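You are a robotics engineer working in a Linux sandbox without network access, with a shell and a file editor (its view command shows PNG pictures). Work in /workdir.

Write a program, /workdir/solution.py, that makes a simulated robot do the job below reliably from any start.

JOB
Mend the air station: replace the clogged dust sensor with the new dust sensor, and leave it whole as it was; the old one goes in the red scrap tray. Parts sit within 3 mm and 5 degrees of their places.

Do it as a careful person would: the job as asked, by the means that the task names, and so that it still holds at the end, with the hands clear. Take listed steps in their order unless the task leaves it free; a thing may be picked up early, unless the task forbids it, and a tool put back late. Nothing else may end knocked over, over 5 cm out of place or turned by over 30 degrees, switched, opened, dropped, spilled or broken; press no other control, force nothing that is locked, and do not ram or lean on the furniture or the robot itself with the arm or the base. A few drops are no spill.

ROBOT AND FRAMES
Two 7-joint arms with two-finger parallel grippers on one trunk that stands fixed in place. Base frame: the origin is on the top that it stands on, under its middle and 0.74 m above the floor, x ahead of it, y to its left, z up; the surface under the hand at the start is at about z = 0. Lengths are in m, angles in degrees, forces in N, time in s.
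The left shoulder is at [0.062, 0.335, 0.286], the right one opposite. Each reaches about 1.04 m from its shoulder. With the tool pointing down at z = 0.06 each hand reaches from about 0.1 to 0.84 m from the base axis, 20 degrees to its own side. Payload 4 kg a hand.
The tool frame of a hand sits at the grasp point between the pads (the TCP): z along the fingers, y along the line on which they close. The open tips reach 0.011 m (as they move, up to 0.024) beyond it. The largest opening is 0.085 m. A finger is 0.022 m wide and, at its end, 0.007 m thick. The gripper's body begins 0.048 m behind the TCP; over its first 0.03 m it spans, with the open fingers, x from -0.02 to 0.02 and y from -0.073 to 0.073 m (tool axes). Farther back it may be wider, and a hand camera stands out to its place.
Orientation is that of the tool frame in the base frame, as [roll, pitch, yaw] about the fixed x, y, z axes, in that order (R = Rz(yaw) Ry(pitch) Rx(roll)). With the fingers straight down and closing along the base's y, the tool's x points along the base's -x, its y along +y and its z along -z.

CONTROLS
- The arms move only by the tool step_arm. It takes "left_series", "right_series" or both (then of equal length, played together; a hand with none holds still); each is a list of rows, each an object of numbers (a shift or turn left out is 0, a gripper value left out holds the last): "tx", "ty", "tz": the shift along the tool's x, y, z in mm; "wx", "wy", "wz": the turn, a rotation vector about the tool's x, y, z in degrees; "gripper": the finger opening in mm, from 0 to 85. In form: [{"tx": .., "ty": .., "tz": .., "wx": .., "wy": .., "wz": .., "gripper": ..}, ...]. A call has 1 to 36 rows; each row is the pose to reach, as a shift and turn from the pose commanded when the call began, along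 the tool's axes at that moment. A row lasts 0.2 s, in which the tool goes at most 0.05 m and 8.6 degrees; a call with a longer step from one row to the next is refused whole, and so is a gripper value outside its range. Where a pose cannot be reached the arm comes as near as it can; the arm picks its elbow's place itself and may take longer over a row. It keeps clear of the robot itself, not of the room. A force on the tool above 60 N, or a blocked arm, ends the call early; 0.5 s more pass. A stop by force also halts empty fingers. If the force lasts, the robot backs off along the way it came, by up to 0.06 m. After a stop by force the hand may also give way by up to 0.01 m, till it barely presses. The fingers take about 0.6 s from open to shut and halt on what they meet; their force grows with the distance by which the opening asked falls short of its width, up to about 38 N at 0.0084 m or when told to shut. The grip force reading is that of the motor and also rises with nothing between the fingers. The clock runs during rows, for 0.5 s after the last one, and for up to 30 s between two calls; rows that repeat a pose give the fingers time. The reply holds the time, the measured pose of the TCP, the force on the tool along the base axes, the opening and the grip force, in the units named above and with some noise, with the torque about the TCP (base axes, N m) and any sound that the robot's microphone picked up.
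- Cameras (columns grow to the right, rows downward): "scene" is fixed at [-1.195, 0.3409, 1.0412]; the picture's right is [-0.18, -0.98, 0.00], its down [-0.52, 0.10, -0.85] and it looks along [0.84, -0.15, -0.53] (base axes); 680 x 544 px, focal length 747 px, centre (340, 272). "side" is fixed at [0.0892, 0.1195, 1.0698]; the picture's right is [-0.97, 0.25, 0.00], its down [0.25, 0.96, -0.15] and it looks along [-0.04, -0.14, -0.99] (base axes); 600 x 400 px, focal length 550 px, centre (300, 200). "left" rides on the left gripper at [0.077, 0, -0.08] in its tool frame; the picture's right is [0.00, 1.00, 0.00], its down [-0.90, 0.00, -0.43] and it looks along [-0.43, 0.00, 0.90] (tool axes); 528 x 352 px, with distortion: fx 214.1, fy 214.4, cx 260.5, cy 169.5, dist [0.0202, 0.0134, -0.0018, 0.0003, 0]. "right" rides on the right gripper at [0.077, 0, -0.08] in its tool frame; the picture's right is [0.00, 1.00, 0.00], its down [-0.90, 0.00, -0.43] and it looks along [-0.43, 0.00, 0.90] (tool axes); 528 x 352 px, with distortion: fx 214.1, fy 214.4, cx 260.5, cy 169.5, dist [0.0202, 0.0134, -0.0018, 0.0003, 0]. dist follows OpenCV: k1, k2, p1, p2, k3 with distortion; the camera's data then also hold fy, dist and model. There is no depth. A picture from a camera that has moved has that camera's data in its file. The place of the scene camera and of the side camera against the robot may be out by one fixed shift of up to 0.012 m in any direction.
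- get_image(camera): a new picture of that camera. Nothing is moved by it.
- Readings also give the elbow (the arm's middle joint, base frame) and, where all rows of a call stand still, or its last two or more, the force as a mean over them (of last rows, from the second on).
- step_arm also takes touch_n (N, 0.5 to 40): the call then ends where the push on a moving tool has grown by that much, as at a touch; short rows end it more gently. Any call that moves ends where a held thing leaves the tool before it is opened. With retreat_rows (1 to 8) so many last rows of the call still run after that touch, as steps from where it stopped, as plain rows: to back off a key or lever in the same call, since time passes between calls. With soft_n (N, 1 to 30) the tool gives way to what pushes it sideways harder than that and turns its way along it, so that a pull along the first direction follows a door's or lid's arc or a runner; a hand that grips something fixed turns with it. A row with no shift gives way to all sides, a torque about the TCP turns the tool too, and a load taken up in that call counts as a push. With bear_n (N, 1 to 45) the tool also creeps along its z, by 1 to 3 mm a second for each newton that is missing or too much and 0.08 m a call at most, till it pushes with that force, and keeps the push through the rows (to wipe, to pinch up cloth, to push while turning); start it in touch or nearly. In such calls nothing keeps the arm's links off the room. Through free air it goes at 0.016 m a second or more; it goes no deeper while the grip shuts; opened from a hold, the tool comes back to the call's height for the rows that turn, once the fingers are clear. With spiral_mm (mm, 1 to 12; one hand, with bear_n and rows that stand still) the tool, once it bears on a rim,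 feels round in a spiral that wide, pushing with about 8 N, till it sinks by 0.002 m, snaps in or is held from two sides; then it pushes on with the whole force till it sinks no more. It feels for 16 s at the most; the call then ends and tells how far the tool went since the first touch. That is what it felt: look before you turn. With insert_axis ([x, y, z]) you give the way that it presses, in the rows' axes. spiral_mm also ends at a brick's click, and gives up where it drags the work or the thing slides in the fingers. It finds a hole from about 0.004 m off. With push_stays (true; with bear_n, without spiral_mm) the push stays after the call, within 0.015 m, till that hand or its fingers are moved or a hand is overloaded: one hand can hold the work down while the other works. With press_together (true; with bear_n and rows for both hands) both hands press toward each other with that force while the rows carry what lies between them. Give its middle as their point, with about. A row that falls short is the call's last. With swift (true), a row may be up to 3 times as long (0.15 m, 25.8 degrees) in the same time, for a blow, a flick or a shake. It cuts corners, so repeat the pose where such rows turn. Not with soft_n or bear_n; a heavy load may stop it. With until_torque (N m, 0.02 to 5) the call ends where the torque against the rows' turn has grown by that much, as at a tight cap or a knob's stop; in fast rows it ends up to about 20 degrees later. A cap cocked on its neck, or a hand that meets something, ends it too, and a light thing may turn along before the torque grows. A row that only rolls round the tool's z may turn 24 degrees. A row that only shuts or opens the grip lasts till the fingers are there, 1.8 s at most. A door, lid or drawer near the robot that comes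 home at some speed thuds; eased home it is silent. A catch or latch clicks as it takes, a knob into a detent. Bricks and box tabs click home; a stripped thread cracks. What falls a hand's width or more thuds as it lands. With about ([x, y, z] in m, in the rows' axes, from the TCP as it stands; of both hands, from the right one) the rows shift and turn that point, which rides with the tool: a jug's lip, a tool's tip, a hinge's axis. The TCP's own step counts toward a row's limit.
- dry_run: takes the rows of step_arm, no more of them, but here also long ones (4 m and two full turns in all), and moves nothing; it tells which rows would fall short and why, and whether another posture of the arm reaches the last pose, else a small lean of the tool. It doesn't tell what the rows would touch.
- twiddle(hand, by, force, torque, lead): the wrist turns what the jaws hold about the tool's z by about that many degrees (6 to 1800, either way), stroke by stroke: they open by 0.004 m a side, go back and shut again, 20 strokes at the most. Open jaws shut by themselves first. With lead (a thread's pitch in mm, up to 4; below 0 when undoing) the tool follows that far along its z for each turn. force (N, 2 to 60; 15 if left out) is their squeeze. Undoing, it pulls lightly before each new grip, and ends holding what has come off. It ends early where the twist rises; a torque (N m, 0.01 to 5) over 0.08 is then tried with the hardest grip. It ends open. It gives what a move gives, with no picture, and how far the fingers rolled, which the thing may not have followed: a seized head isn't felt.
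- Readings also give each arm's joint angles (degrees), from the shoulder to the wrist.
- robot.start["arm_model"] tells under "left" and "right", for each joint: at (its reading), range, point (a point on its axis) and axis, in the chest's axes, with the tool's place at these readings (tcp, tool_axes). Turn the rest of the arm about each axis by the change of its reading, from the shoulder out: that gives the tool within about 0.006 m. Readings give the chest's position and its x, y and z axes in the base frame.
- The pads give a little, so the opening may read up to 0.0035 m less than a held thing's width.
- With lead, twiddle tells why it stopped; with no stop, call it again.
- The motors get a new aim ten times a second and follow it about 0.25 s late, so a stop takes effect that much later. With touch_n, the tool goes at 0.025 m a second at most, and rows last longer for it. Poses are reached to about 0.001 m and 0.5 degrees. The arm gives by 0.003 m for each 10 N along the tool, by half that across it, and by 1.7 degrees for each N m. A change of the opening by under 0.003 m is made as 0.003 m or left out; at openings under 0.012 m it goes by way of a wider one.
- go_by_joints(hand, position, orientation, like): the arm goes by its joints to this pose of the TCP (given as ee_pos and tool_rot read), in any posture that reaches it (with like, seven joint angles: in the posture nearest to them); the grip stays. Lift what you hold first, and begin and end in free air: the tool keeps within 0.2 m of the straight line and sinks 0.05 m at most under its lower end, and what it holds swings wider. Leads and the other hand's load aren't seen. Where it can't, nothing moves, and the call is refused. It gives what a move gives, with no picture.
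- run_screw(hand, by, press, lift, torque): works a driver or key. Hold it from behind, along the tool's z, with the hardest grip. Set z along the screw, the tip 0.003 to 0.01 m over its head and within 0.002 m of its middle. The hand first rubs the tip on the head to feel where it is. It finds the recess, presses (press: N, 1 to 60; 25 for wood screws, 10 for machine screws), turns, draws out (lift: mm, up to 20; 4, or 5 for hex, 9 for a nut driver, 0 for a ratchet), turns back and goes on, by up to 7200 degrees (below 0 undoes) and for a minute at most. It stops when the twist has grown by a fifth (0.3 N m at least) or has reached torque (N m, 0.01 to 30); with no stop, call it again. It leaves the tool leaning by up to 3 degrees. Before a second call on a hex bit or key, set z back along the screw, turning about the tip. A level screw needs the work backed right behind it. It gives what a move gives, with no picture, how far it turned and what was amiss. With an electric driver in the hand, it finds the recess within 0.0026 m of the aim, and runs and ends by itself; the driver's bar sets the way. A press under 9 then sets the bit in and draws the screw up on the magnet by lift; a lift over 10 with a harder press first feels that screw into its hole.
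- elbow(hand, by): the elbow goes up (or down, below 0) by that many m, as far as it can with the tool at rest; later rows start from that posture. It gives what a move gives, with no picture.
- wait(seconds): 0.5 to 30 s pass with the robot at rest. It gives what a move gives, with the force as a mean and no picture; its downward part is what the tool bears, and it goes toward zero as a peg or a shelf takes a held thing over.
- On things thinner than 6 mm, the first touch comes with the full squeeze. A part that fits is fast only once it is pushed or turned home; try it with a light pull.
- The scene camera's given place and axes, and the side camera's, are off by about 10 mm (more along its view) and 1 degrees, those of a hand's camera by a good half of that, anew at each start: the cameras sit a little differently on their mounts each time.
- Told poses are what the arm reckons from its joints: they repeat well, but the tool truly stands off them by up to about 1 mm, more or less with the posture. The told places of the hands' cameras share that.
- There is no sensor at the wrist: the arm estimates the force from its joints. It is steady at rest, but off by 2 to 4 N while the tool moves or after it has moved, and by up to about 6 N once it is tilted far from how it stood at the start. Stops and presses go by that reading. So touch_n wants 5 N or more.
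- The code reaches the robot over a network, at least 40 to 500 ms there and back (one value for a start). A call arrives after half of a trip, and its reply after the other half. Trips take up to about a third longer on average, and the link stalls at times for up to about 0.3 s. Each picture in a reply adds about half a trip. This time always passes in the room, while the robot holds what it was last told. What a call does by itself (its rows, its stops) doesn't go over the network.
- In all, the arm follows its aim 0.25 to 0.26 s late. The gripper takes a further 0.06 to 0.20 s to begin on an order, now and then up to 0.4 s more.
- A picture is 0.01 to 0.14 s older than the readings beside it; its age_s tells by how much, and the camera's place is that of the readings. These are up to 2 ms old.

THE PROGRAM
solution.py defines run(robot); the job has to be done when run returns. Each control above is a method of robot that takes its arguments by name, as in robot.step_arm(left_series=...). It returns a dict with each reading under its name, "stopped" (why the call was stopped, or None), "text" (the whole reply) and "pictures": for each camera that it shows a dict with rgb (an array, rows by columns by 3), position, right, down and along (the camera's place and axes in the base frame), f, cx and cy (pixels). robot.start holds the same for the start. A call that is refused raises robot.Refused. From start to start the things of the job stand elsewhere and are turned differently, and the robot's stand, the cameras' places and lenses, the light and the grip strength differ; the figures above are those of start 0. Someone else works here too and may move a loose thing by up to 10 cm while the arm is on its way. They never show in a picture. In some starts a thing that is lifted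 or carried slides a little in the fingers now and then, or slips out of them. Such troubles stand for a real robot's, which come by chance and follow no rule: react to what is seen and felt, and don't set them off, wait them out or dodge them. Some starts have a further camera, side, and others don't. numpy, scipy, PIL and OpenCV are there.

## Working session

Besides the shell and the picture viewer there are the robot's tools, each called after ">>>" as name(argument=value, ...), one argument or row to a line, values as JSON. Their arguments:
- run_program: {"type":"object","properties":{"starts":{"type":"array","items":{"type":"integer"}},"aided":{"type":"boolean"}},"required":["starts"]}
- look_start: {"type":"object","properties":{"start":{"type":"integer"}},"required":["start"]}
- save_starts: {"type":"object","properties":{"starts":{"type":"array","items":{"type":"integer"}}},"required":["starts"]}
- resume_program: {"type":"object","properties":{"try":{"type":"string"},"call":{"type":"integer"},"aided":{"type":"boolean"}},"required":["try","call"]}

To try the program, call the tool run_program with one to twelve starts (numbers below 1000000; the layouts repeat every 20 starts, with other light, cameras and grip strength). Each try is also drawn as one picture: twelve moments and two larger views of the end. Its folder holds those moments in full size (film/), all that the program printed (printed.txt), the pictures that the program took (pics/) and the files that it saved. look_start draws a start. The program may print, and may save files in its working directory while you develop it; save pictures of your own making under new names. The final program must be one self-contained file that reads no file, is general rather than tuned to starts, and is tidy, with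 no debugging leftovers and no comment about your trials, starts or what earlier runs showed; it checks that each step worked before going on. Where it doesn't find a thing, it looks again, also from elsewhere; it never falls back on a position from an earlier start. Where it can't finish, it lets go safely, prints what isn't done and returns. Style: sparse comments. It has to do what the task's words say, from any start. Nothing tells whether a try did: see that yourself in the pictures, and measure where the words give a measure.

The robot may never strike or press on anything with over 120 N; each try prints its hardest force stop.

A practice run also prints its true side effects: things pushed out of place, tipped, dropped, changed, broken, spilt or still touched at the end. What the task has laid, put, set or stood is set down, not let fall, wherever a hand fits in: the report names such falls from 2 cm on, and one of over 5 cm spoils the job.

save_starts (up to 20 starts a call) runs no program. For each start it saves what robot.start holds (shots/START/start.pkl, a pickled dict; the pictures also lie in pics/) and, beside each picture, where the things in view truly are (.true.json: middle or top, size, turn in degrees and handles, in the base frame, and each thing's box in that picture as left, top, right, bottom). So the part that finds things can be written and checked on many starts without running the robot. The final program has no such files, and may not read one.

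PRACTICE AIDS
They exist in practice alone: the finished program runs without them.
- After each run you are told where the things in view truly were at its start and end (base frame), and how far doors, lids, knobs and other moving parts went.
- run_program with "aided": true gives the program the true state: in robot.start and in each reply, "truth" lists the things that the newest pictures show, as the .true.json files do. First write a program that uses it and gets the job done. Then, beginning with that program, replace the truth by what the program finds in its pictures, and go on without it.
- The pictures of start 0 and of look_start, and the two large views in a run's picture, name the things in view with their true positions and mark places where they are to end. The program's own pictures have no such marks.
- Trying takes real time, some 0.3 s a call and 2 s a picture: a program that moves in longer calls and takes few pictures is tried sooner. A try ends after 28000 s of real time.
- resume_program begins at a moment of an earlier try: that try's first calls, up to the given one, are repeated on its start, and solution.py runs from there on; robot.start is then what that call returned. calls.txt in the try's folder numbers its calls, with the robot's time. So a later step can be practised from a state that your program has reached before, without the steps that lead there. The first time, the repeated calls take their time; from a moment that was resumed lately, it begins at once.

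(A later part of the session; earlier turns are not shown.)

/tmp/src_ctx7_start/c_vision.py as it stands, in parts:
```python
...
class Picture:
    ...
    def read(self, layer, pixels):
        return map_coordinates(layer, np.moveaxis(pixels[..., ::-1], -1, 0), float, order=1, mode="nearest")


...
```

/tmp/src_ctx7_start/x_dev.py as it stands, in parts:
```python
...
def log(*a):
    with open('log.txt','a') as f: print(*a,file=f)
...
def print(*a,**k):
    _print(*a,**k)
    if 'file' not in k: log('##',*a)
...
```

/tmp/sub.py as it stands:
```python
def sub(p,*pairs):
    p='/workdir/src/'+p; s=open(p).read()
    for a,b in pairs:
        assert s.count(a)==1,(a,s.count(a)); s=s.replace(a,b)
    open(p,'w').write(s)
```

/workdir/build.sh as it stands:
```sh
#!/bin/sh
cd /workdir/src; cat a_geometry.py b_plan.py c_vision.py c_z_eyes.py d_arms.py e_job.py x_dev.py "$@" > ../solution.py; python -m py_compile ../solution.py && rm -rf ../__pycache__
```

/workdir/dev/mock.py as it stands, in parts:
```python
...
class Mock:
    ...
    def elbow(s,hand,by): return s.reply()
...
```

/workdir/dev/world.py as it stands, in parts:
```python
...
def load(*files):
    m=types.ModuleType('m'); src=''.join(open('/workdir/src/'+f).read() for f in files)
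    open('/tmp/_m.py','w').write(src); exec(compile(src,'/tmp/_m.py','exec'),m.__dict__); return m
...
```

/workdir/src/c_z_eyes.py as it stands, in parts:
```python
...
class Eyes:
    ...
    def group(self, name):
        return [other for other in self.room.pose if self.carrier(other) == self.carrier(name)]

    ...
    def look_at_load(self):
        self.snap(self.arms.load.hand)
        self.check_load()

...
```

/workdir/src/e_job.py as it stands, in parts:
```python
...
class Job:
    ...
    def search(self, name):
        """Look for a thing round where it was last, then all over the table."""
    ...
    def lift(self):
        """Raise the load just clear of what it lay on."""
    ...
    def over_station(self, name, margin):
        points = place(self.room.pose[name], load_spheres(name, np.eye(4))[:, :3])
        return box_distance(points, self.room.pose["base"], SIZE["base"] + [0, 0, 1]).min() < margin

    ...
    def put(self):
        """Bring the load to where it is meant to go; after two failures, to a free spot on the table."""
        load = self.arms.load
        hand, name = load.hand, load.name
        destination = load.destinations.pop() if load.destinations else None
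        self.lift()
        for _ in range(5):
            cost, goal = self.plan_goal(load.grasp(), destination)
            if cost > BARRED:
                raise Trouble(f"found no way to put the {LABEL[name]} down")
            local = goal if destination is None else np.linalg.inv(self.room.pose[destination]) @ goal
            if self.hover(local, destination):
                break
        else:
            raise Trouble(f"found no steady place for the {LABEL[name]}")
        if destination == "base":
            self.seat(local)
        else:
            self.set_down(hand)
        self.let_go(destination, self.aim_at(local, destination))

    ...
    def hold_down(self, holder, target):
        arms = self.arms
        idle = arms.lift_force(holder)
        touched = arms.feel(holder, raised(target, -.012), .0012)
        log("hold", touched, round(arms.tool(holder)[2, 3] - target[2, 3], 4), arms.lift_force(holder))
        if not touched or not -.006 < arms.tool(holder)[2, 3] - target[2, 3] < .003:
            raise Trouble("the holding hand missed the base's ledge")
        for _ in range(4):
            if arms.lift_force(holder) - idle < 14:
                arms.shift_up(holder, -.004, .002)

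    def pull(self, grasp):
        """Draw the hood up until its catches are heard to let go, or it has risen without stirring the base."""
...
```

```bash
cd /workdir; sed -n 50,76p runs/032_start808/trace.txt | cut -c1-300; echo; grep -n "open_station\|pull\|hold_down\|lift" runs/032_start819/trace.txt | sed -n 1,42p | cut -c1-260; grep "^open\|^hold\|^pull" runs/032_start819/log.txt
```

```text
50 image left
51 88.3 straight<reach<open_station<advance left 1 [0.2073, -0.083, 0.0827] [179.8, -0.3, -114.8] F [0.0, 0.2, 1.7] op 0.0692 0.0 oF [0.3, -1.2, 0.2] 
52 91.4 feel<reach<open_station<advance left 12 [0.208, -0.084, 0.0478] [-180.0, -0.1, -114.3] F [-0.3, -0.6, 3.5] op 0.0692 0.1 oF [0.5, -1.2, 0.1] 
53 93.0 fingers<close_on<open_station<advance<run left 1 [0.2073, -0.083, 0.0482] [179.9, 0.0, -114.1] F [-2.2, 1.6, 5.1] op 0.0572 36.6 oF [0.4, -1.1, 0.2] 
54 94.7 fingers<open_station<advance<run<run right 1 [0.3787, -0.2444, 0.34] [-179.9, 0.0, -35.2] F [0.4, -1.1, 0.2] op 0.0 29.6 oF [-2.1, 1.7, 5.0] 
55 97.3 swing<travel<open_station<advance<run right None [0.3505, -0.2267, 0.2801] [-170.5, -0.3, -10.0] F [0.1, -1.6, 0.8] op 0.0 30.0 oF [-2.2, 1.7, 5.2] 
56 100.2 swing<travel<open_station<advance<run right None [0.321, -0.2081, 0.2205] [-161.2, 0.1, 15.0] F [0.2, -0.7, 0.9] op 0.0 29.7 oF [-2.2, 1.6, 5.1] 
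57 101.8 swing<travel<open_station<advance<run right None [0.3099, -0.2007, 0.1966] [-157.3, 0.0, 25.1] F [-0.4, -0.9, 0.3] op 0.0 29.7 oF [-2.2, 1.6, 5.2] 
58 103.8 travel<open_station<advance<run right 6 [0.2752, -0.1787, 0.1252] [-145.4, -0.2, 55.8] F [0.6, -1.5, 2.1] op 0.0 29.6 oF [-2.3, 1.6, 5.4] 
59 105.1 travel<open_station<advance<run right 3 [0.2652, -0.1719, 0.1001] [-142.0, 0.2, 65.8] F [0.4, -1.8, 0.8] op 0.0 30.2 oF [-2.3, 1.6, 5.2] 
60 109.6 feel<open_station<advance<run right 19 [0.2218, -0.153, 0.0416] [-142.2, -0.2, 65.8] F [1.0, -0.1, 0.8] op 0.0 29.8 oF [-2.3, 1.6, 5.2] 
61 112.3 feel<hold_down<open_station<advance right 15 [0.2222, -0.1532, 0.0337] [-142.2, -0.2, 65.7] F [0.8, -0.2, 1.6] op 0.0 29.7 oF [-0.5, 0.2, 2.5] ["stopped in row 10 (right hand): the force on the tool changed by as much as was asked; the commanded pose now lies on the row's line, as far along
62 113.5 shift_up<hold_down<open_station<advance right 2 [0.2222, -0.1533, 0.0336] [-142.0, -0.3, 65.8] F [0.9, -1.0, 11.7] op 0.0 29.9 oF [-0.1, 0.1, 2.5] 
63 114.6 shift_up<hold_down<open_station<advance right 2 [0.2222, -0.1533, 0.0334] [-141.9, -0.4, 65.8] F [2.1, -3.8, 23.2] op 0.0 29.7 oF [0.1, 0.1, 2.4] 
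64 116.1 shift_up<pull<open_station<advance left 4 [0.2076, -0.0833, 0.0504] [-180.0, 0.1, -114.1] F [1.4, -0.3, -0.4] op 0.0572 36.5 oF [2.3, -3.9, 23.2] ['heard: pop']
65 117.0 straight<open_station<advance<run right 1 [0.2221, -0.1525, 0.0338] [-142.2, 0.6, 65.7] F [1.1, -1.0, 1.6] op 0.0 29.1 oF [1.4, -0.3, -0.4] 
66 117.9 straight<open_station<advance<run right 1 [0.2217, -0.1521, 0.0419] [-142.3, -0.1, 65.8] F [0.6, -0.2, -0.1] op 0.0 30.1 oF [1.4, -0.3, -0.4] 
67 120.0 straight<open_station<advance<run right 7 [0.2644, -0.1719, 0.1004] [-141.7, -0.1, 65.7] F [1.3, 0.0, -0.2] op 0.0 29.3 oF [1.4, -0.3, -0.4] 
68 122.9 travel<make_room<open_station<advance right 9 [0.2978, -0.2355, 0.1558] [-157.2, -0.3, 39.4] F [-0.2, -0.9, 0.9] op 0.0 29.6 oF [1.4, -0.3, -0.3] 
69 124.0 travel<make_room<open_station<advance right 2 [0.3109, -0.256, 0.1616] [-162.2, 0.0, 30.6] F [0.6, -0.9, -0.6] op 0.0 30.0 oF [1.4, -0.3, -0.3] 
70 126.5 swing<travel<make_room<open_station<advance right None [0.3386, -0.3089, 0.1747] [-174.6, 0.0, 8.7] F [-0.1, -0.6, 0.9] op 0.0 29.3 oF [1.4, -0.3, -0.4] 
71 128.1 swing<travel<make_room<open_station<advance right None [0.3504, -0.3303, 0.1797] [-179.9, 0.1, -0.2] F [-0.8, -0.7, 0.6] op 0.0 29.8 oF [1.4, -0.3, -0.3] 
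72 129.6 straight<rise<lift<put left 4 [0.2073, -0.0833, 0.059] [-180.0, 0.1, -114.1] F [0.6, -0.2, -1.2] op 0.0568 36.5 oF [-0.6, -0.6, 0.6] 
73 131.3 straight<rise<lift<put left 5 [0.2079, -0.0831, 0.0976] [-180.0, 0.1, -114.1] F [0.3, -0.1, -0.6] op 0.0572 36.7 oF [-0.7, -0.7, 0.6] 
74 135.1 travel<go<watch_from<hover left 14 [0.4327, 0.0091, 0.0776] [179.9, 0.1, -114.1] F [0.9, -1.2, -1.4] op 0.0572 37.2 oF [-0.7, -0.7, 0.5] 
75 image left
76 137.9 travel<go<hover<put left 8 [0.4148, -0.0322, 0.0834] [-179.6, 6.0, -113.9] F [-0.3, -1.3, 1.6] op 0.0572 36.4 oF [-0.6, -0.6, 0.6] 

32:32 61.9 fingers<reach<open_station<advance<run right 1 [0.2098, 0.0936, 0.2198] [-179.7, 0.0, 60.3] F [0.5, 0.7, -0.8] op 0.0692 0.1 oF [0.2, -0.5, -0.1] 
35:35 66.6 travel<go<reach<open_station right 5 [0.2247, 0.1169, 0.0963] [-180.0, -20.2, 54.0] F [0.6, -0.2, -0.6] op 0.0692 0.2 oF [0.1, -0.6, 0.1] 
37:37 68.0 straight<reach<open_station<advance right 1 [0.2234, 0.1172, 0.0848] [179.5, -19.9, 54.2] F [-0.7, -0.9, -0.8] op 0.0692 0.1 oF [0.0, -0.4, 0.0] 
38:38 71.1 feel<reach<open_station<advance right 12 [0.2243, 0.1168, 0.0498] [179.9, -19.9, 53.8] F [-0.1, -0.8, -0.7] op 0.0692 0.2 oF [0.0, -0.4, 0.0] 
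39:39 73.0 fingers<close_on<open_station<advance<run right 1 [0.2249, 0.1164, 0.0503] [-179.7, -19.9, 53.6] F [-1.4, -2.7, 0.1] op 0.0571 35.6 oF [0.1, -0.5, 0.1] 
40:40 74.2 fingers<open_station<advance<run<run left 1 [0.3781, 0.2442, 0.1797] [179.8, 0.1, -15.1] F [0.2, -0.5, 0.1] op 0.0683 0.0 oF [-1.4, -2.7, 0.1] 
41:41 76.1 travel<open_station<advance<run left 6 [0.3439, 0.2267, 0.1511] [-180.0, 17.0, 9.2] F [1.9, 0.1, -0.3] op 0.0683 0.0 oF [-1.6, -3.1, 0.2] 
42:42 78.0 travel<open_station<advance<run left 6 [0.3095, 0.2086, 0.1238] [179.9, 33.9, 33.7] F [1.3, 0.3, 1.2] op 0.0683 0.0 oF [-1.4, -3.0, 0.3] 
43:43 80.4 travel<open_station<advance<run left 8 [0.2809, 0.1946, 0.0871] [-179.9, 48.1, 54.1] F [1.1, -0.1, -0.2] op 0.0683 0.1 oF [-1.6, -3.0, -0.1] 
44:44 84.9 feel<open_station<advance<run left 19 [0.2477, 0.1488, 0.0381] [179.9, 47.8, 53.7] F [2.4, 1.0, 0.4] op 0.0683 0.0 oF [-1.5, -2.8, 0.0] 
45:45 87.5 feel<hold_down<open_station<advance left 16 [0.248, 0.1492, 0.0315] [179.9, 47.8, 53.8] F [1.9, 0.6, 1.7] op 0.0683 0.0 oF [-0.2, -1.1, -0.4] ["stopped in row 10 (left hand): the force on the tool changed by as much as was asked; the commanded pose 
46:46 88.7 shift_up<hold_down<open_station<advance left 2 [0.2478, 0.1491, 0.0312] [180.0, 48.0, 53.8] F [2.4, 1.1, 11.6] op 0.0689 2.1 oF [-0.6, -0.7, -0.4] 
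47:47 90.3 shift_up<hold_down<open_station<advance left 2 [0.2453, 0.1487, 0.0289] [179.9, 48.3, 53.4] F [-0.6, -1.8, 12.0] op 0.0789 3.7 oF [-0.7, -1.0, -0.8] ['heard: pop']
48:48 91.4 shift_up<hold_down<open_station<advance left 2 [0.2456, 0.15, 0.0296] [177.9, 48.7, 52.2] F [-1.3, 6.1, 25.5] op 0.0716 18.1 oF [0.0, -0.1, 0.0] 
49:49 93.0 shift_up<pull<open_station<advance right 4 [0.2251, 0.1164, 0.053] [-179.8, -19.9, 53.6] F [0.1, -2.0, -1.4] op 0.0571 35.2 oF [-1.5, 5.0, 23.6] 
50:50 95.9 straight<open_station<advance<run left 1 [0.2491, 0.1475, 0.0321] [-179.0, 47.5, 54.7] F [2.1, 0.1, 1.2] op 0.0683 0.5 oF [0.8, 0.4, -1.1] ['stopped in row 1 (left hand): the held thing left the tool; the commanded pose is now the measured one']
51:51 96.9 straight<open_station<advance<run left 1 [0.2489, 0.1487, 0.0372] [-179.7, 47.8, 54.2] F [1.2, 0.1, -1.0] op 0.0683 0.1 oF [-1.5, -0.7, -0.6] 
52:52 99.2 straight<open_station<advance<run left 7 [0.2802, 0.1945, 0.0881] [-179.7, 47.9, 54.1] F [1.2, 0.7, -1.7] op 0.0683 0.1 oF [0.2, -0.5, -1.7] 
53:53 102.5 travel<make_room<open_station<advance left 11 [0.3316, 0.2586, 0.1584] [179.5, 25.8, 28.6] F [1.0, -2.1, 0.1] op 0.0683 0.0 oF [0.2, -0.5, -1.7] 
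54:54 104.6 travel<make_room<open_station<advance left 7 [0.3821, 0.3207, 0.1779] [-179.7, 3.0, 3.7] F [0.0, -1.0, -1.4] op 0.0683 0.0 oF [0.3, -0.5, -1.7] 
55:55 105.9 travel<make_room<open_station<advance left 2 [0.3905, 0.3297, 0.1798] [-179.7, 0.2, 0.1] F [-0.6, -1.4, -0.3] op 0.0683 0.0 oF [0.3, -0.5, -1.7] 
56:56 107.4 straight<rise<lift<put right 4 [0.2257, 0.1165, 0.0615] [-179.8, -19.9, 53.6] F [-0.2, -0.2, -0.8] op 0.0568 35.2 oF [-0.8, -1.4, -0.3] 
57:57 109.1 straight<rise<lift<put right 5 [0.2259, 0.1161, 0.0997] [-179.8, -19.9, 53.6] F [0.2, -1.0, -1.9] op 0.0568 35.9 oF [-0.5, -1.3, -0.4] 
79:79 147.6 straight<rise<lift<put right 5 [0.2212, 0.1108, 0.0711] [179.8, -0.1, 50.1] F [2.6, 0.2, 0.4] op 0.016 35.8 oF [-0.6, -1.4, -0.6] 
80:80 148.9 straight<rise<lift<put right 3 [0.2212, 0.1109, 0.0878] [179.8, -0.1, 50.1] F [1.2, -0.1, 0.4] op 0.016 35.7 oF [-0.6, -1.4, -0.3] 
98:98 180.4 straight<rise<lift<put right 4 [0.2217, 0.1109, 0.0567] [-179.8, -0.1, 50.0] F [0.6, -1.1, -0.7] op 0.034 36.1 oF [-0.6, -1.3, -0.3] 
99:99 182.2 straight<rise<lift<put right 5 [0.2218, 0.1112, 0.0938] [-179.8, -0.1, 50.0] F [0.0, -0.9, -0.5] op 0.034 35.7 oF [-0.6, -1.6, -0.3] 
120:120 216.3 straight<rise<lift<put right 4 [0.1358, 0.0161, 0.0431] [-179.7, 15.7, 79.3] F [0.0, -1.6, -0.9] op 0.034 35.3 oF [-0.6, -1.3, -0.3] 
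121:121 218.0 straight<rise<lift<put right 5 [0.1351, 0.0166, 0.0783] [-179.7, 15.7, 79.3] F [0.3, -1.2, -0.6] op 0.034 35.8 oF [-0.7, -1.5, -0.4] 
142:142 251.7 straight<rise<lift<put right 4 [0.2199, -0.0393, 0.0341] [-179.9, 0.1, 50.3] F [1.6, -0.8, -0.2] op 0.016 35.5 oF [-0.6, -1.4, -0.4] 
143:143 253.4 straight<rise<lift<put right 5 [0.2198, -0.0394, 0.0698] [-179.9, 0.1, 50.3] F [0.7, -0.8, -0.7] op 0.016 35.7 oF [-0.6, -1.2, -0.6] 
164:164 286.0 straight<rise<lift<put right 4 [0.3387, -0.1005, 0.0455] [179.8, -8.0, 13.8] F [1.4, 0.2, -2.5] op 0.0568 35.6 oF [-0.6, -1.4, -0.3] 
165:165 287.7 straight<rise<lift<put right 5 [0.3389, -0.0997, 0.0805] [179.8, -8.0, 13.8] F [-0.5, -0.3, -1.6] op 0.0568 35.7 oF [-0.8, -1.3, -0.4] 
open 2.9 right 0.068 [0.042 0.   ]
hold True -0.0001 1.7
pull 0.0025 -1.4 23.6 False
```

```bash
cd /workdir; python3 - <<'E'
import pickle,glob,re,numpy as np
for r in sorted(glob.glob('runs/0[23]*_start*')):
    fs=sorted(glob.glob(f'{r}/p*.pkl'),key=lambda f:int(f.split('/p')[-1][:-4]))
    if not fs: continue
    try: lg=open(r+'/log.txt').read()
    except: continue
    m=re.search(r'^open .*\n(?:.*elbow.*\n)*hold.*\n(?:pull.*\n)+',lg,re.M)
    if not m: continue
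    prev=None
    for f in fs:
        d=pickle.load(open(f,'rb'))
        b=[t for t in d['truth'] or [] if t['name']=='air station base']
        if d['load'] is None and d['on'].get('hood')=='base':
            if b: prev=b[0]
        elif b and prev:
            b=b[0]; print(r[5:],np.round(1000*np.hypot(*(np.array(b['centre'])-prev['centre'])[:2]),1),b['yaw']-prev['yaw'],'|',' '.join(l for l in m.group(0).split('\n') if 'elbow' not in l)[:130]); break
E
```

```text
020_start100 0.0 0.0 | open 3.7 right 0.0 [ 0.0595 -0.018 ] hold True -0.0022 0.3 pull 0.0031 -1.5 22.4 pop 
020_start103 1.0 0.0 | open 3.5 right 0.0 [-0.058  0.032] hold True -0.0021 -4.2 pull 0.0031 0.6 14.5 pop 
020_start105 0.0 -1.0 | open 2.4 right 0.068 [0.052 0.   ] hold True -0.0003 2.0 pull 0.0033 -1.4 24.6 pop 
020_start109 1.0 0.0 | open 3.4 left 0.068 [-0.052  0.   ] hold True -0.0004 -0.6 pull 0.0019 -1.9 12.5 pop 
020_start111 1.0 0.0 | open 3.5 right 0.0 [0.0595 0.0335] hold True -0.0019 0.3 pull 0.0023 -0.7 20.8 pop 
020_start113 0.0 0.0 | open 2.6 left 0.068 [0.052 0.   ] hold True -0.0009 0.5 pull 0.0025 0.2 16.1 pop 
020_start116 1.0 0.0 | open 3.5 left 0.0 [-0.058 -0.032] hold True -0.0021 2.4 pull 0.0032 -1.0 21.6 pop 
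020_start117 1.0 0.0 | open 3.4 left 0.0 [ 0.0595 -0.018 ] hold True -0.0021 0.7 pull 0.0025 0.7 14.9 pop 
022_start200 0.0 0.0 | open 3.7 right 0.0 [ 0.0595 -0.018 ] hold True -0.0022 0.5 pull 0.0031 -2.6 23.8 pop 
022_start201 1.0 0.0 | open 3.4 right 0.0 [ 0.058 -0.032] hold True -0.0025 2.0 pull 0.0031 1.4 24.0 pop 
022_start206 1.0 0.0 | open 3.4 right 0.0 [ 0.058 -0.032] hold True -0.0022 3.5 pull 0.0029 1.1 22.8 pop 
022_start207 0.0 0.0 | open 2.8 right 0.068 [0.052 0.   ] hold True -0.0013 -0.4 pull 0.003 -1.8 20.2 pop 
022_start208 1.0 0.0 | open 3.3 left 0.0 [ 0.058 -0.032] hold True -0.0023 3.4 pull 0.0032 -0.7 21.8 pop 
022_start210 2.2 -1.0 | open 3.2 right 0.068 [0.052 0.   ] hold True -0.0003 -0.3 pull 0.0029 -2.3 16.3 pop 
022_start212 1.0 0.0 | open 2.4 right 0.068 [0.052 0.   ] hold True -0.0006 2.2 pull 0.003 -1.3 24.9 pop 
022_start214 0.0 0.0 | open 3.0 left 0.068 [0.052 0.   ] hold True -0.0006 2.6 pull 0.0029 -0.5 1.2 pop 
022_start215 1.0 -2.0 | open 2.7 right 0.068 [0.052 0.   ] hold True -0.0006 2.8 pull 0.0031 -1.9 18.6 pop 
022_start219 0.0 0.0 | open 2.9 right 0.068 [0.042 0.   ] hold True -0.0002 1.3 pull 0.0035 -1.1 23.3 pop 
023_start301 1.0 0.0 | open 3.5 right 0.0 [ 0.058 -0.032] hold True -0.0022 1.5 pull 0.003 0.4 24.6 pop 
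023_start303 0.0 0.0 | open 3.7 left 0.0 [0.0595 0.018 ] hold True -0.0021 3.0 pull 0.003 -1.0 21.4 pop 
023_start306 1.0 0.0 | open 3.4 left 0.0 [-0.058 -0.032] hold True -0.0022 0.8 pull 0.0032 0.0 21.1 pop 
023_start310 0.0 0.0 | open 3.0 right 0.068 [0.042 0.   ] hold True -0.0004 1.5 pull 0.0035 1.5 22.0 pop 
023_start312 0.0 0.0 | open 2.4 right 0.068 [0.052 0.   ] hold True -0.0007 1.3 pull 0.0031 -0.9 22.5 pop 
023_start319 0.0 0.0 | open 3.2 right 0.068 [0.052 0.   ] hold True -0.0004 -0.1 pull 0.0032 0.9 23.0 pop 
025_start306 0.0 0.0 | open 3.4 left 0.0 [-0.058 -0.032] hold True -0.002 1.0 pull 0.0029 0.1 21.5 pop 
025_start312 0.0 0.0 | open 2.4 right 0.068 [0.052 0.   ] hold True -0.0004 1.1 pull 0.0037 -1.3 22.2 pop 
025_start319 1.4 -1.0 | open 3.2 right 0.068 [0.052 0.   ] hold True -0.0006 1.1 pull 0.0033 0.1 23.5 pop 
027_start400 0.0 0.0 | open 3.7 right 0.0 [ 0.058 -0.032] hold True -0.0021 1.5 pull 0.0032 -0.6 24.8 pop 
027_start402 0.0 0.0 | open 3.4 left 0.068 [-0.052  0.   ] hold True 0.0002 -0.7 pull 0.0034 0.0 20.3 pop 
027_start403 0.0 0.0 | open 3.7 right 0.0 [0.0595 0.018 ] hold True -0.0031 1.7 pull 0.0031 -1.1 18.1 pop 
027_start404 1.0 0.0 | open 3.3 right 0.0 [0.058 0.032] hold True -0.0027 3.1 pull 0.0029 -0.2 19.0 pop 
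027_start405 1.0 0.0 | open 3.0 right 0.068 [0.042 0.   ] hold True -0.0006 1.3 pull 0.0029 -0.2 23.5 pop 
027_start409 1.0 0.0 | open 3.8 left 0.0 [-0.058  0.032] hold True -0.0024 1.2 pull 0.0028 -1.1 15.6 pop 
027_start411 0.0 0.0 | open 3.4 right 0.0 [0.0595 0.018 ] hold True -0.0021 2.2 pull 0.0027 -1.1 16.1 pop 
027_start413 0.0 0.0 | open 2.6 left 0.068 [0.052 0.   ] hold True -0.0006 3.6 pull 0.0 1.4 2.0  pull 0.0035 -0.1 0.8 pop 
027_start416 0.0 0.0 | open 3.4 left 0.0 [-0.058 -0.032] hold True -0.0022 -0.6 pull 0.0026 0.2 18.6 pop 
027_start417 1.0 0.0 | open 3.4 left 0.0 [ 0.0595 -0.018 ] hold True -0.0023 -0.3 pull 0.0026 -1.6 21.6 pop 
027_start418 0.0 0.0 | open 3.6 left 0.0 [-0.058 -0.032] hold True -0.0022 2.0 pull 0.0034 -1.1 21.4 pop 
028_start501 1.0 0.0 | open 3.3 right 0.0 [ 0.058 -0.032] hold True -0.0021 0.2 pull 0.0035 0.6 21.6 pop 
028_start503 0.0 0.0 | open 3.4 right 0.0 [-0.058  0.032] hold True -0.0021 1.4 pull 0.003 1.3 20.1 pop 
028_start506 1.0 0.0 | open 3.4 left 0.0 [-0.058 -0.032] hold True -0.0018 0.9 pull 0.0028 -0.6 21.4 pop 
028_start507 0.0 0.0 | open 2.9 right 0.068 [0.052 0.   ] hold True -0.0004 3.5 pull 0.0029 -0.9 26.3 pop 
028_start508 0.0 0.0 | open 3.3 left 0.0 [ 0.058 -0.032] hold True -0.0023 0.3 pull 0.003 -0.2 18.8 pop 
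028_start510 1.0 1.0 | open 3.0 right 0.068 [0.042 0.   ] hold True -0.0002 -0.3 pull 0.0033 -0.5 21.0 pop 
028_start512 0.0 1.0 | open 2.4 right 0.068 [0.052 0.   ] hold True -0.0003 1.5 pull 0.0031 1.8 23.0 pop 
028_start514 0.0 0.0 | open 3.1 left 0.068 [0.052 0.   ] hold True -0.0004 4.3 pull 0.0031 -0.7 24.2 pop 
028_start515 1.0 0.0 | open 2.7 right 0.068 [0.052 0.   ] hold True -0.0004 3.2 pull 0.0032 -0.8 17.1 pop 
028_start519 1.4 0.0 | open 2.9 right 0.068 [0.042 0.   ] hold True -0.0004 1.9 pull 0.0023 1.5 22.9 pop 
029_start312 0.0 0.0 | open 2.4 right 0.068 [0.052 0.   ] hold True -0.0005 0.8 pull 0.0035 -0.4 22.4 pop 
029_start319 0.0 0.0 | open 3.2 right 0.068 [0.052 0.   ] hold True -0.0003 0.2 pull 0.0028 -1.3 24.0 pop 
029_start602 0.0 0.0 | open 2.8 right 0.068 [0.052 0.   ] hold True -0.0008 2.2 pull 0.0033 -0.2 22.9 pop 
029_start605 1.0 -1.0 | open 2.4 right 0.068 [0.052 0.   ] hold True -0.0003 2.6 pull 0.0031 0.2 22.7 pop 
029_start607 0.0 0.0 | open 2.8 right 0.068 [0.052 0.   ] hold True -0.0003 0.2 pull 0.0001 -0.1 -1.0 pop 
029_start617 1.0 0.0 | open 3.4 left 0.0 [ 0.0595 -0.018 ] hold True -0.0021 4.0 pull 0.0026 -1.6 17.9 pop 
031_start701 1.0 0.0 | open 3.6 right 0.0 [ 0.058 -0.032] hold True -0.0023 0.5 pull 0.0032 1.1 24.0 pop 
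031_start702 0.0 0.0 | open 2.8 right 0.068 [0.052 0.   ] hold True -0.0003 2.2 pull 0.0032 0.5 22.3 pop 
031_start707 0.0 0.0 | open 2.8 right 0.068 [0.052 0.   ] hold True -0.0004 2.6 pull 0.003 -0.6 23.4 pop 
031_start711 0.0 0.0 | open 3.0 left 0.068 [0.042 0.   ] hold True -0.0001 -1.9 pull 0.0031 0.1 20.8 pop 
031_start712 0.0 0.0 | open 2.4 right 0.068 [0.052 0.   ] hold True -0.0005 -1.8 pull 0.0033 -1.8 21.6 pop 
031_start717 1.0 0.0 | open 3.4 left 0.0 [ 0.0595 -0.018 ] hold True -0.0022 1.5 pull 0.0028 0.2 15.8 pop 
031_start719 1.0 0.0 | open 2.9 right 0.068 [0.042 0.   ] hold True -0.0002 1.6 pull 0.0035 -1.6 22.9 pop 
032_start705 1.0 0.0 | open 2.4 right 0.068 [0.052 0.   ] hold True -0.0002 3.3 pull 0.0034 0.0 24.3 False 
032_start801 0.0 0.0 | open 3.4 right 0.0 [ 0.058 -0.032] hold True -0.002 -0.8 pull 0.0031 -1.9 21.3 False 
032_start806 0.0 0.0 | open 3.4 right 0.0 [ 0.058 -0.032] hold True -0.0021 3.5 pull 0.003 0.6 22.4 False 
032_start808 8.1 -6.0 | open 3.4 left 0.0 [-0.058 -0.032] hold True -0.002 1.6 pull 0.0023 -0.4 23.2 False 
032_start812 0.0 0.0 | open 2.4 right 0.068 [0.052 0.   ] hold True 0.0 2.3 pull 0.003 0.6 24.8 False 
032_start819 1.0 -4.0 | open 2.9 right 0.068 [0.042 0.   ] hold True -0.0001 1.7 pull 0.0025 -1.4 23.6 False 
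```

```bash
cd /workdir; python3 - <<'E'
import glob,re
for r in sorted(glob.glob('runs/0[23]*_start*')):
    try: tr=open(r+'/trace.txt').read().split('\n')
    except: continue
    if '031_start705' in r: tr=tr[:62]
    L=[l for l in tr if 'hold_down<' in l]
    if not L: continue
    o=[]
    for l in L:
        m=re.search(r'\[([^\]]*)\] \[([^\]]*)\] F \[([^\]]*)\] op (\S+) (\S+)',l)
        o.append((round(1000*float(m.group(1).split(',')[2]),1),float(m.group(3).split(',')[2]),round(1000*float(m.group(4)),1),'left the' in l or '', 'pop' in l and 'POP' or ''))
    if o[0][2]>10: print(r[5:],'lean',m.group(2).split(',')[1],' '.join('(%s %s %s %s%s)'%x for x in o))
E
```

```text
020_start105 lean  27.8 (32.0 2.0 68.5 ) (31.7 12.0 68.8 ) (32.2 24.4 65.9 )
020_start109 lean  28.3 (31.9 -0.6 68.5 ) (31.7 6.3 68.7 ) (32.4 15.1 65.9 )
020_start113 lean  28.3 (31.4 0.5 68.4 ) (31.3 8.1 68.7 ) (31.2 16.6 69.3 )
022_start207 lean  28.3 (31.0 -0.4 68.4 ) (30.6 8.6 69.1 ) (30.3 17.2 69.6 )
022_start210 lean  38.2 (31.9 -0.3 68.4 ) (31.5 10.0 70.3 ) (30.2 16.2 72.2 )
022_start212 lean  27.9 (31.7 2.2 68.3 ) (31.4 12.2 69.4 ) (30.6 19.5 71.7 )
022_start214 lean  28.1 (31.7 2.6 68.4 ) (31.3 19.9 69.2 )
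022_start215 lean  28.0 (31.7 2.8 68.4 ) (31.1 13.8 70.5 ) (31.0 23.2 70.8 )
022_start219 lean  48.7 (31.4 1.3 68.4 ) (31.2 10.9 68.7 ) (31.3 23.3 67.2 )
023_start310 lean  48.9 (31.2 1.5 68.3 ) (31.0 10.6 68.9 ) (31.3 21.9 66.7 )
023_start312 lean  27.7 (31.6 1.3 68.4 ) (31.3 11.5 68.9 ) (31.7 22.5 67.1 )
023_start319 lean  38.2 (31.8 -0.1 68.4 ) (31.6 10.5 69.1 ) (32.1 22.6 67.0 )
025_start312 lean  28.2 (31.9 1.1 68.4 ) (31.6 11.3 68.9 ) (31.9 22.5 67.5 )
025_start319 lean  38.1 (31.6 1.1 68.4 ) (31.4 11.5 69.1 ) (31.9 23.3 67.0 )
027_start402 lean  18.4 (31.9 -0.7 68.4 ) (31.7 8.5 68.8 ) (32.2 20.3 66.4 )
027_start405 lean  28.1 (31.7 1.3 68.4 ) (31.4 11.4 68.8 ) (31.7 23.5 67.7 )
027_start413 lean  28.3 (31.7 3.6 68.5 ) (31.5 12.1 68.8 ) (32.0 18.8 66.5 )
028_start507 lean  28.1 (31.9 3.5 68.4 ) (31.6 13.3 69.2 ) (30.6 20.8 71.0 ) (32.0 3.8 68.1 ) (31.7 13.6 68.8 ) (30.1 20.2 73.3 )
028_start510 lean  48.4 (31.4 -0.3 68.3 ) (31.2 8.9 68.9 ) (31.5 20.3 66.8 ) (31.4 2.8 68.9 ) (30.5 12.9 71.7 ) (32.0 3.1 65.1 True) (30.7 8.5 72.4 ) (31.3 19.2 67.5 ) (31.6 0.8 68.3 ) (31.3 9.8 68.9 ) (30.3 19.8 71.7 )
028_start512 lean  28.2 (32.0 1.5 68.4 ) (31.7 11.5 69.2 ) (32.4 23.0 66.2 )
028_start514 lean  28.1 (31.9 4.3 68.3 ) (31.2 14.4 69.6 ) (31.8 24.8 67.5 )
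028_start515 lean  28.0 (31.9 3.2 68.4 ) (32.4 17.1 65.7 )
028_start519 lean  48.1 (31.2 1.9 68.4 ) (30.8 12.0 68.8 ) (31.0 23.0 67.6 )
029_start312 lean  28.0 (31.8 0.8 68.4 ) (31.5 11.4 68.9 ) (31.8 22.5 67.5 )
029_start319 lean  38.2 (31.9 0.2 68.4 ) (31.7 10.4 69.1 ) (32.1 24.1 66.2 )
029_start602 lean  28.0 (31.5 2.2 68.4 ) (31.3 12.0 69.2 ) (31.6 22.6 67.6 )
029_start605 lean  28.0 (32.0 2.6 68.4 ) (31.7 12.5 69.2 ) (32.3 22.7 66.8 )
029_start607 lean  28.0 (32.0 0.2 68.3 ) (31.7 9.7 69.1 ) (32.2 21.9 66.7 )
031_start702 lean  27.9 (32.0 2.2 68.4 ) (31.5 11.7 69.2 ) (32.0 22.3 67.2 )
031_start705 lean  27.6 (32.2 3.3 68.4 ) (31.9 12.4 69.2 ) (30.8 21.2 70.7 POP)
031_start707 lean  28.0 (31.9 2.6 68.3 ) (31.5 11.9 68.8 ) (31.9 23.1 67.2 )
031_start711 lean  48.3 (31.5 -1.9 68.3 ) (31.3 8.5 68.9 ) (31.5 20.6 67.2 )
031_start712 lean  28.1 (31.8 -1.8 68.5 ) (31.4 8.0 69.1 ) (32.0 21.3 66.9 )
031_start719 lean  48.4 (31.4 1.6 68.4 ) (31.2 11.7 68.8 ) (31.6 24.4 66.0 )
032_start705 lean  28.0 (32.1 3.3 68.4 ) (31.8 12.8 68.8 ) (32.1 24.6 67.3 )
032_start812 lean  27.8 (32.3 2.3 68.5 ) (31.9 11.5 69.1 ) (32.1 24.7 67.3 )
032_start819 lean  48.7 (31.5 1.7 68.3 ) (31.2 11.6 68.9 ) (28.9 12.0 78.9 POP) (29.6 25.5 71.6 )
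```

```bash
cd /workdir; python3 - <<'E'
exec(open('/tmp/sub.py').read())
sub('e_job.py',("- idle < 14:","- idle < 7:"),
('''        self.lift()
        for _ in range(5):
            cost, goal''','''        self.lift()
        if self.over_station(name, .004):
            self.eyes.look_at_load()
            self.lift()
        for _ in range(5):
            cost, goal'''))
E
./build.sh; grep -n "log(" src/[a-e]*.py | cut -c1-170
```

```text
src/c_z_eyes.py:261:        log("find", name, sorted([(round(f.support, 2), round(f.evidence), round(f.share, 2), round(f.colour, 2)) for f in fits])[::-1][:4])
src/c_z_eyes.py:296:        log("settle", name, self.on.get(name), np.round(pose[:3, 3], 4), round(tilt_of(pose)), round(tilt_of(upright)), round(floor, 4))
src/c_z_eyes.py:336:            log("confirm", name, round(fit.support, 2), round(fit.share, 2), round(fit.colour, 2), np.round(offset(self.room.pose[name], pose) * [1e3,
src/d_arms.py:174:                log("   elbow", hand, empty, round(self.elbow_astray(hand), 3))
src/e_job.py:169:        log("transfer", name, destination, round(cost, 1), grasp and (grasp.hand, grasp.width, round(180 - tilt_of(grasp.tool))))
src/e_job.py:180:        log("drag", name, shift, ways and (ways[0].hand, ways[0].cost))
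src/e_job.py:246:        log("set down", name, round(arms.load_bottom(), 4))
src/e_job.py:263:            log("seat", name, dx, dy, np.round(1000 * miss[:3], 1), np.round(np.degrees(miss[3:]), 1), round(1000 * (arms.tool(hand)[2, 3] - target[2, 3]
src/e_job.py:278:        log("push", arms.lift_force(hand), arms.latched)
src/e_job.py:310:            log("open", round(cost, 1), grasp.hand, opening, point)
src/e_job.py:338:        log("hold", touched, round(arms.tool(holder)[2, 3] - target[2, 3], 4), arms.lift_force(holder))
src/e_job.py:351:            log("pull", round(arms.tool(hand)[2, 3] - start[2, 3], 4), arms.lift_force(hand), arms.lift_force(OTHER[hand]), arms.latched)
```

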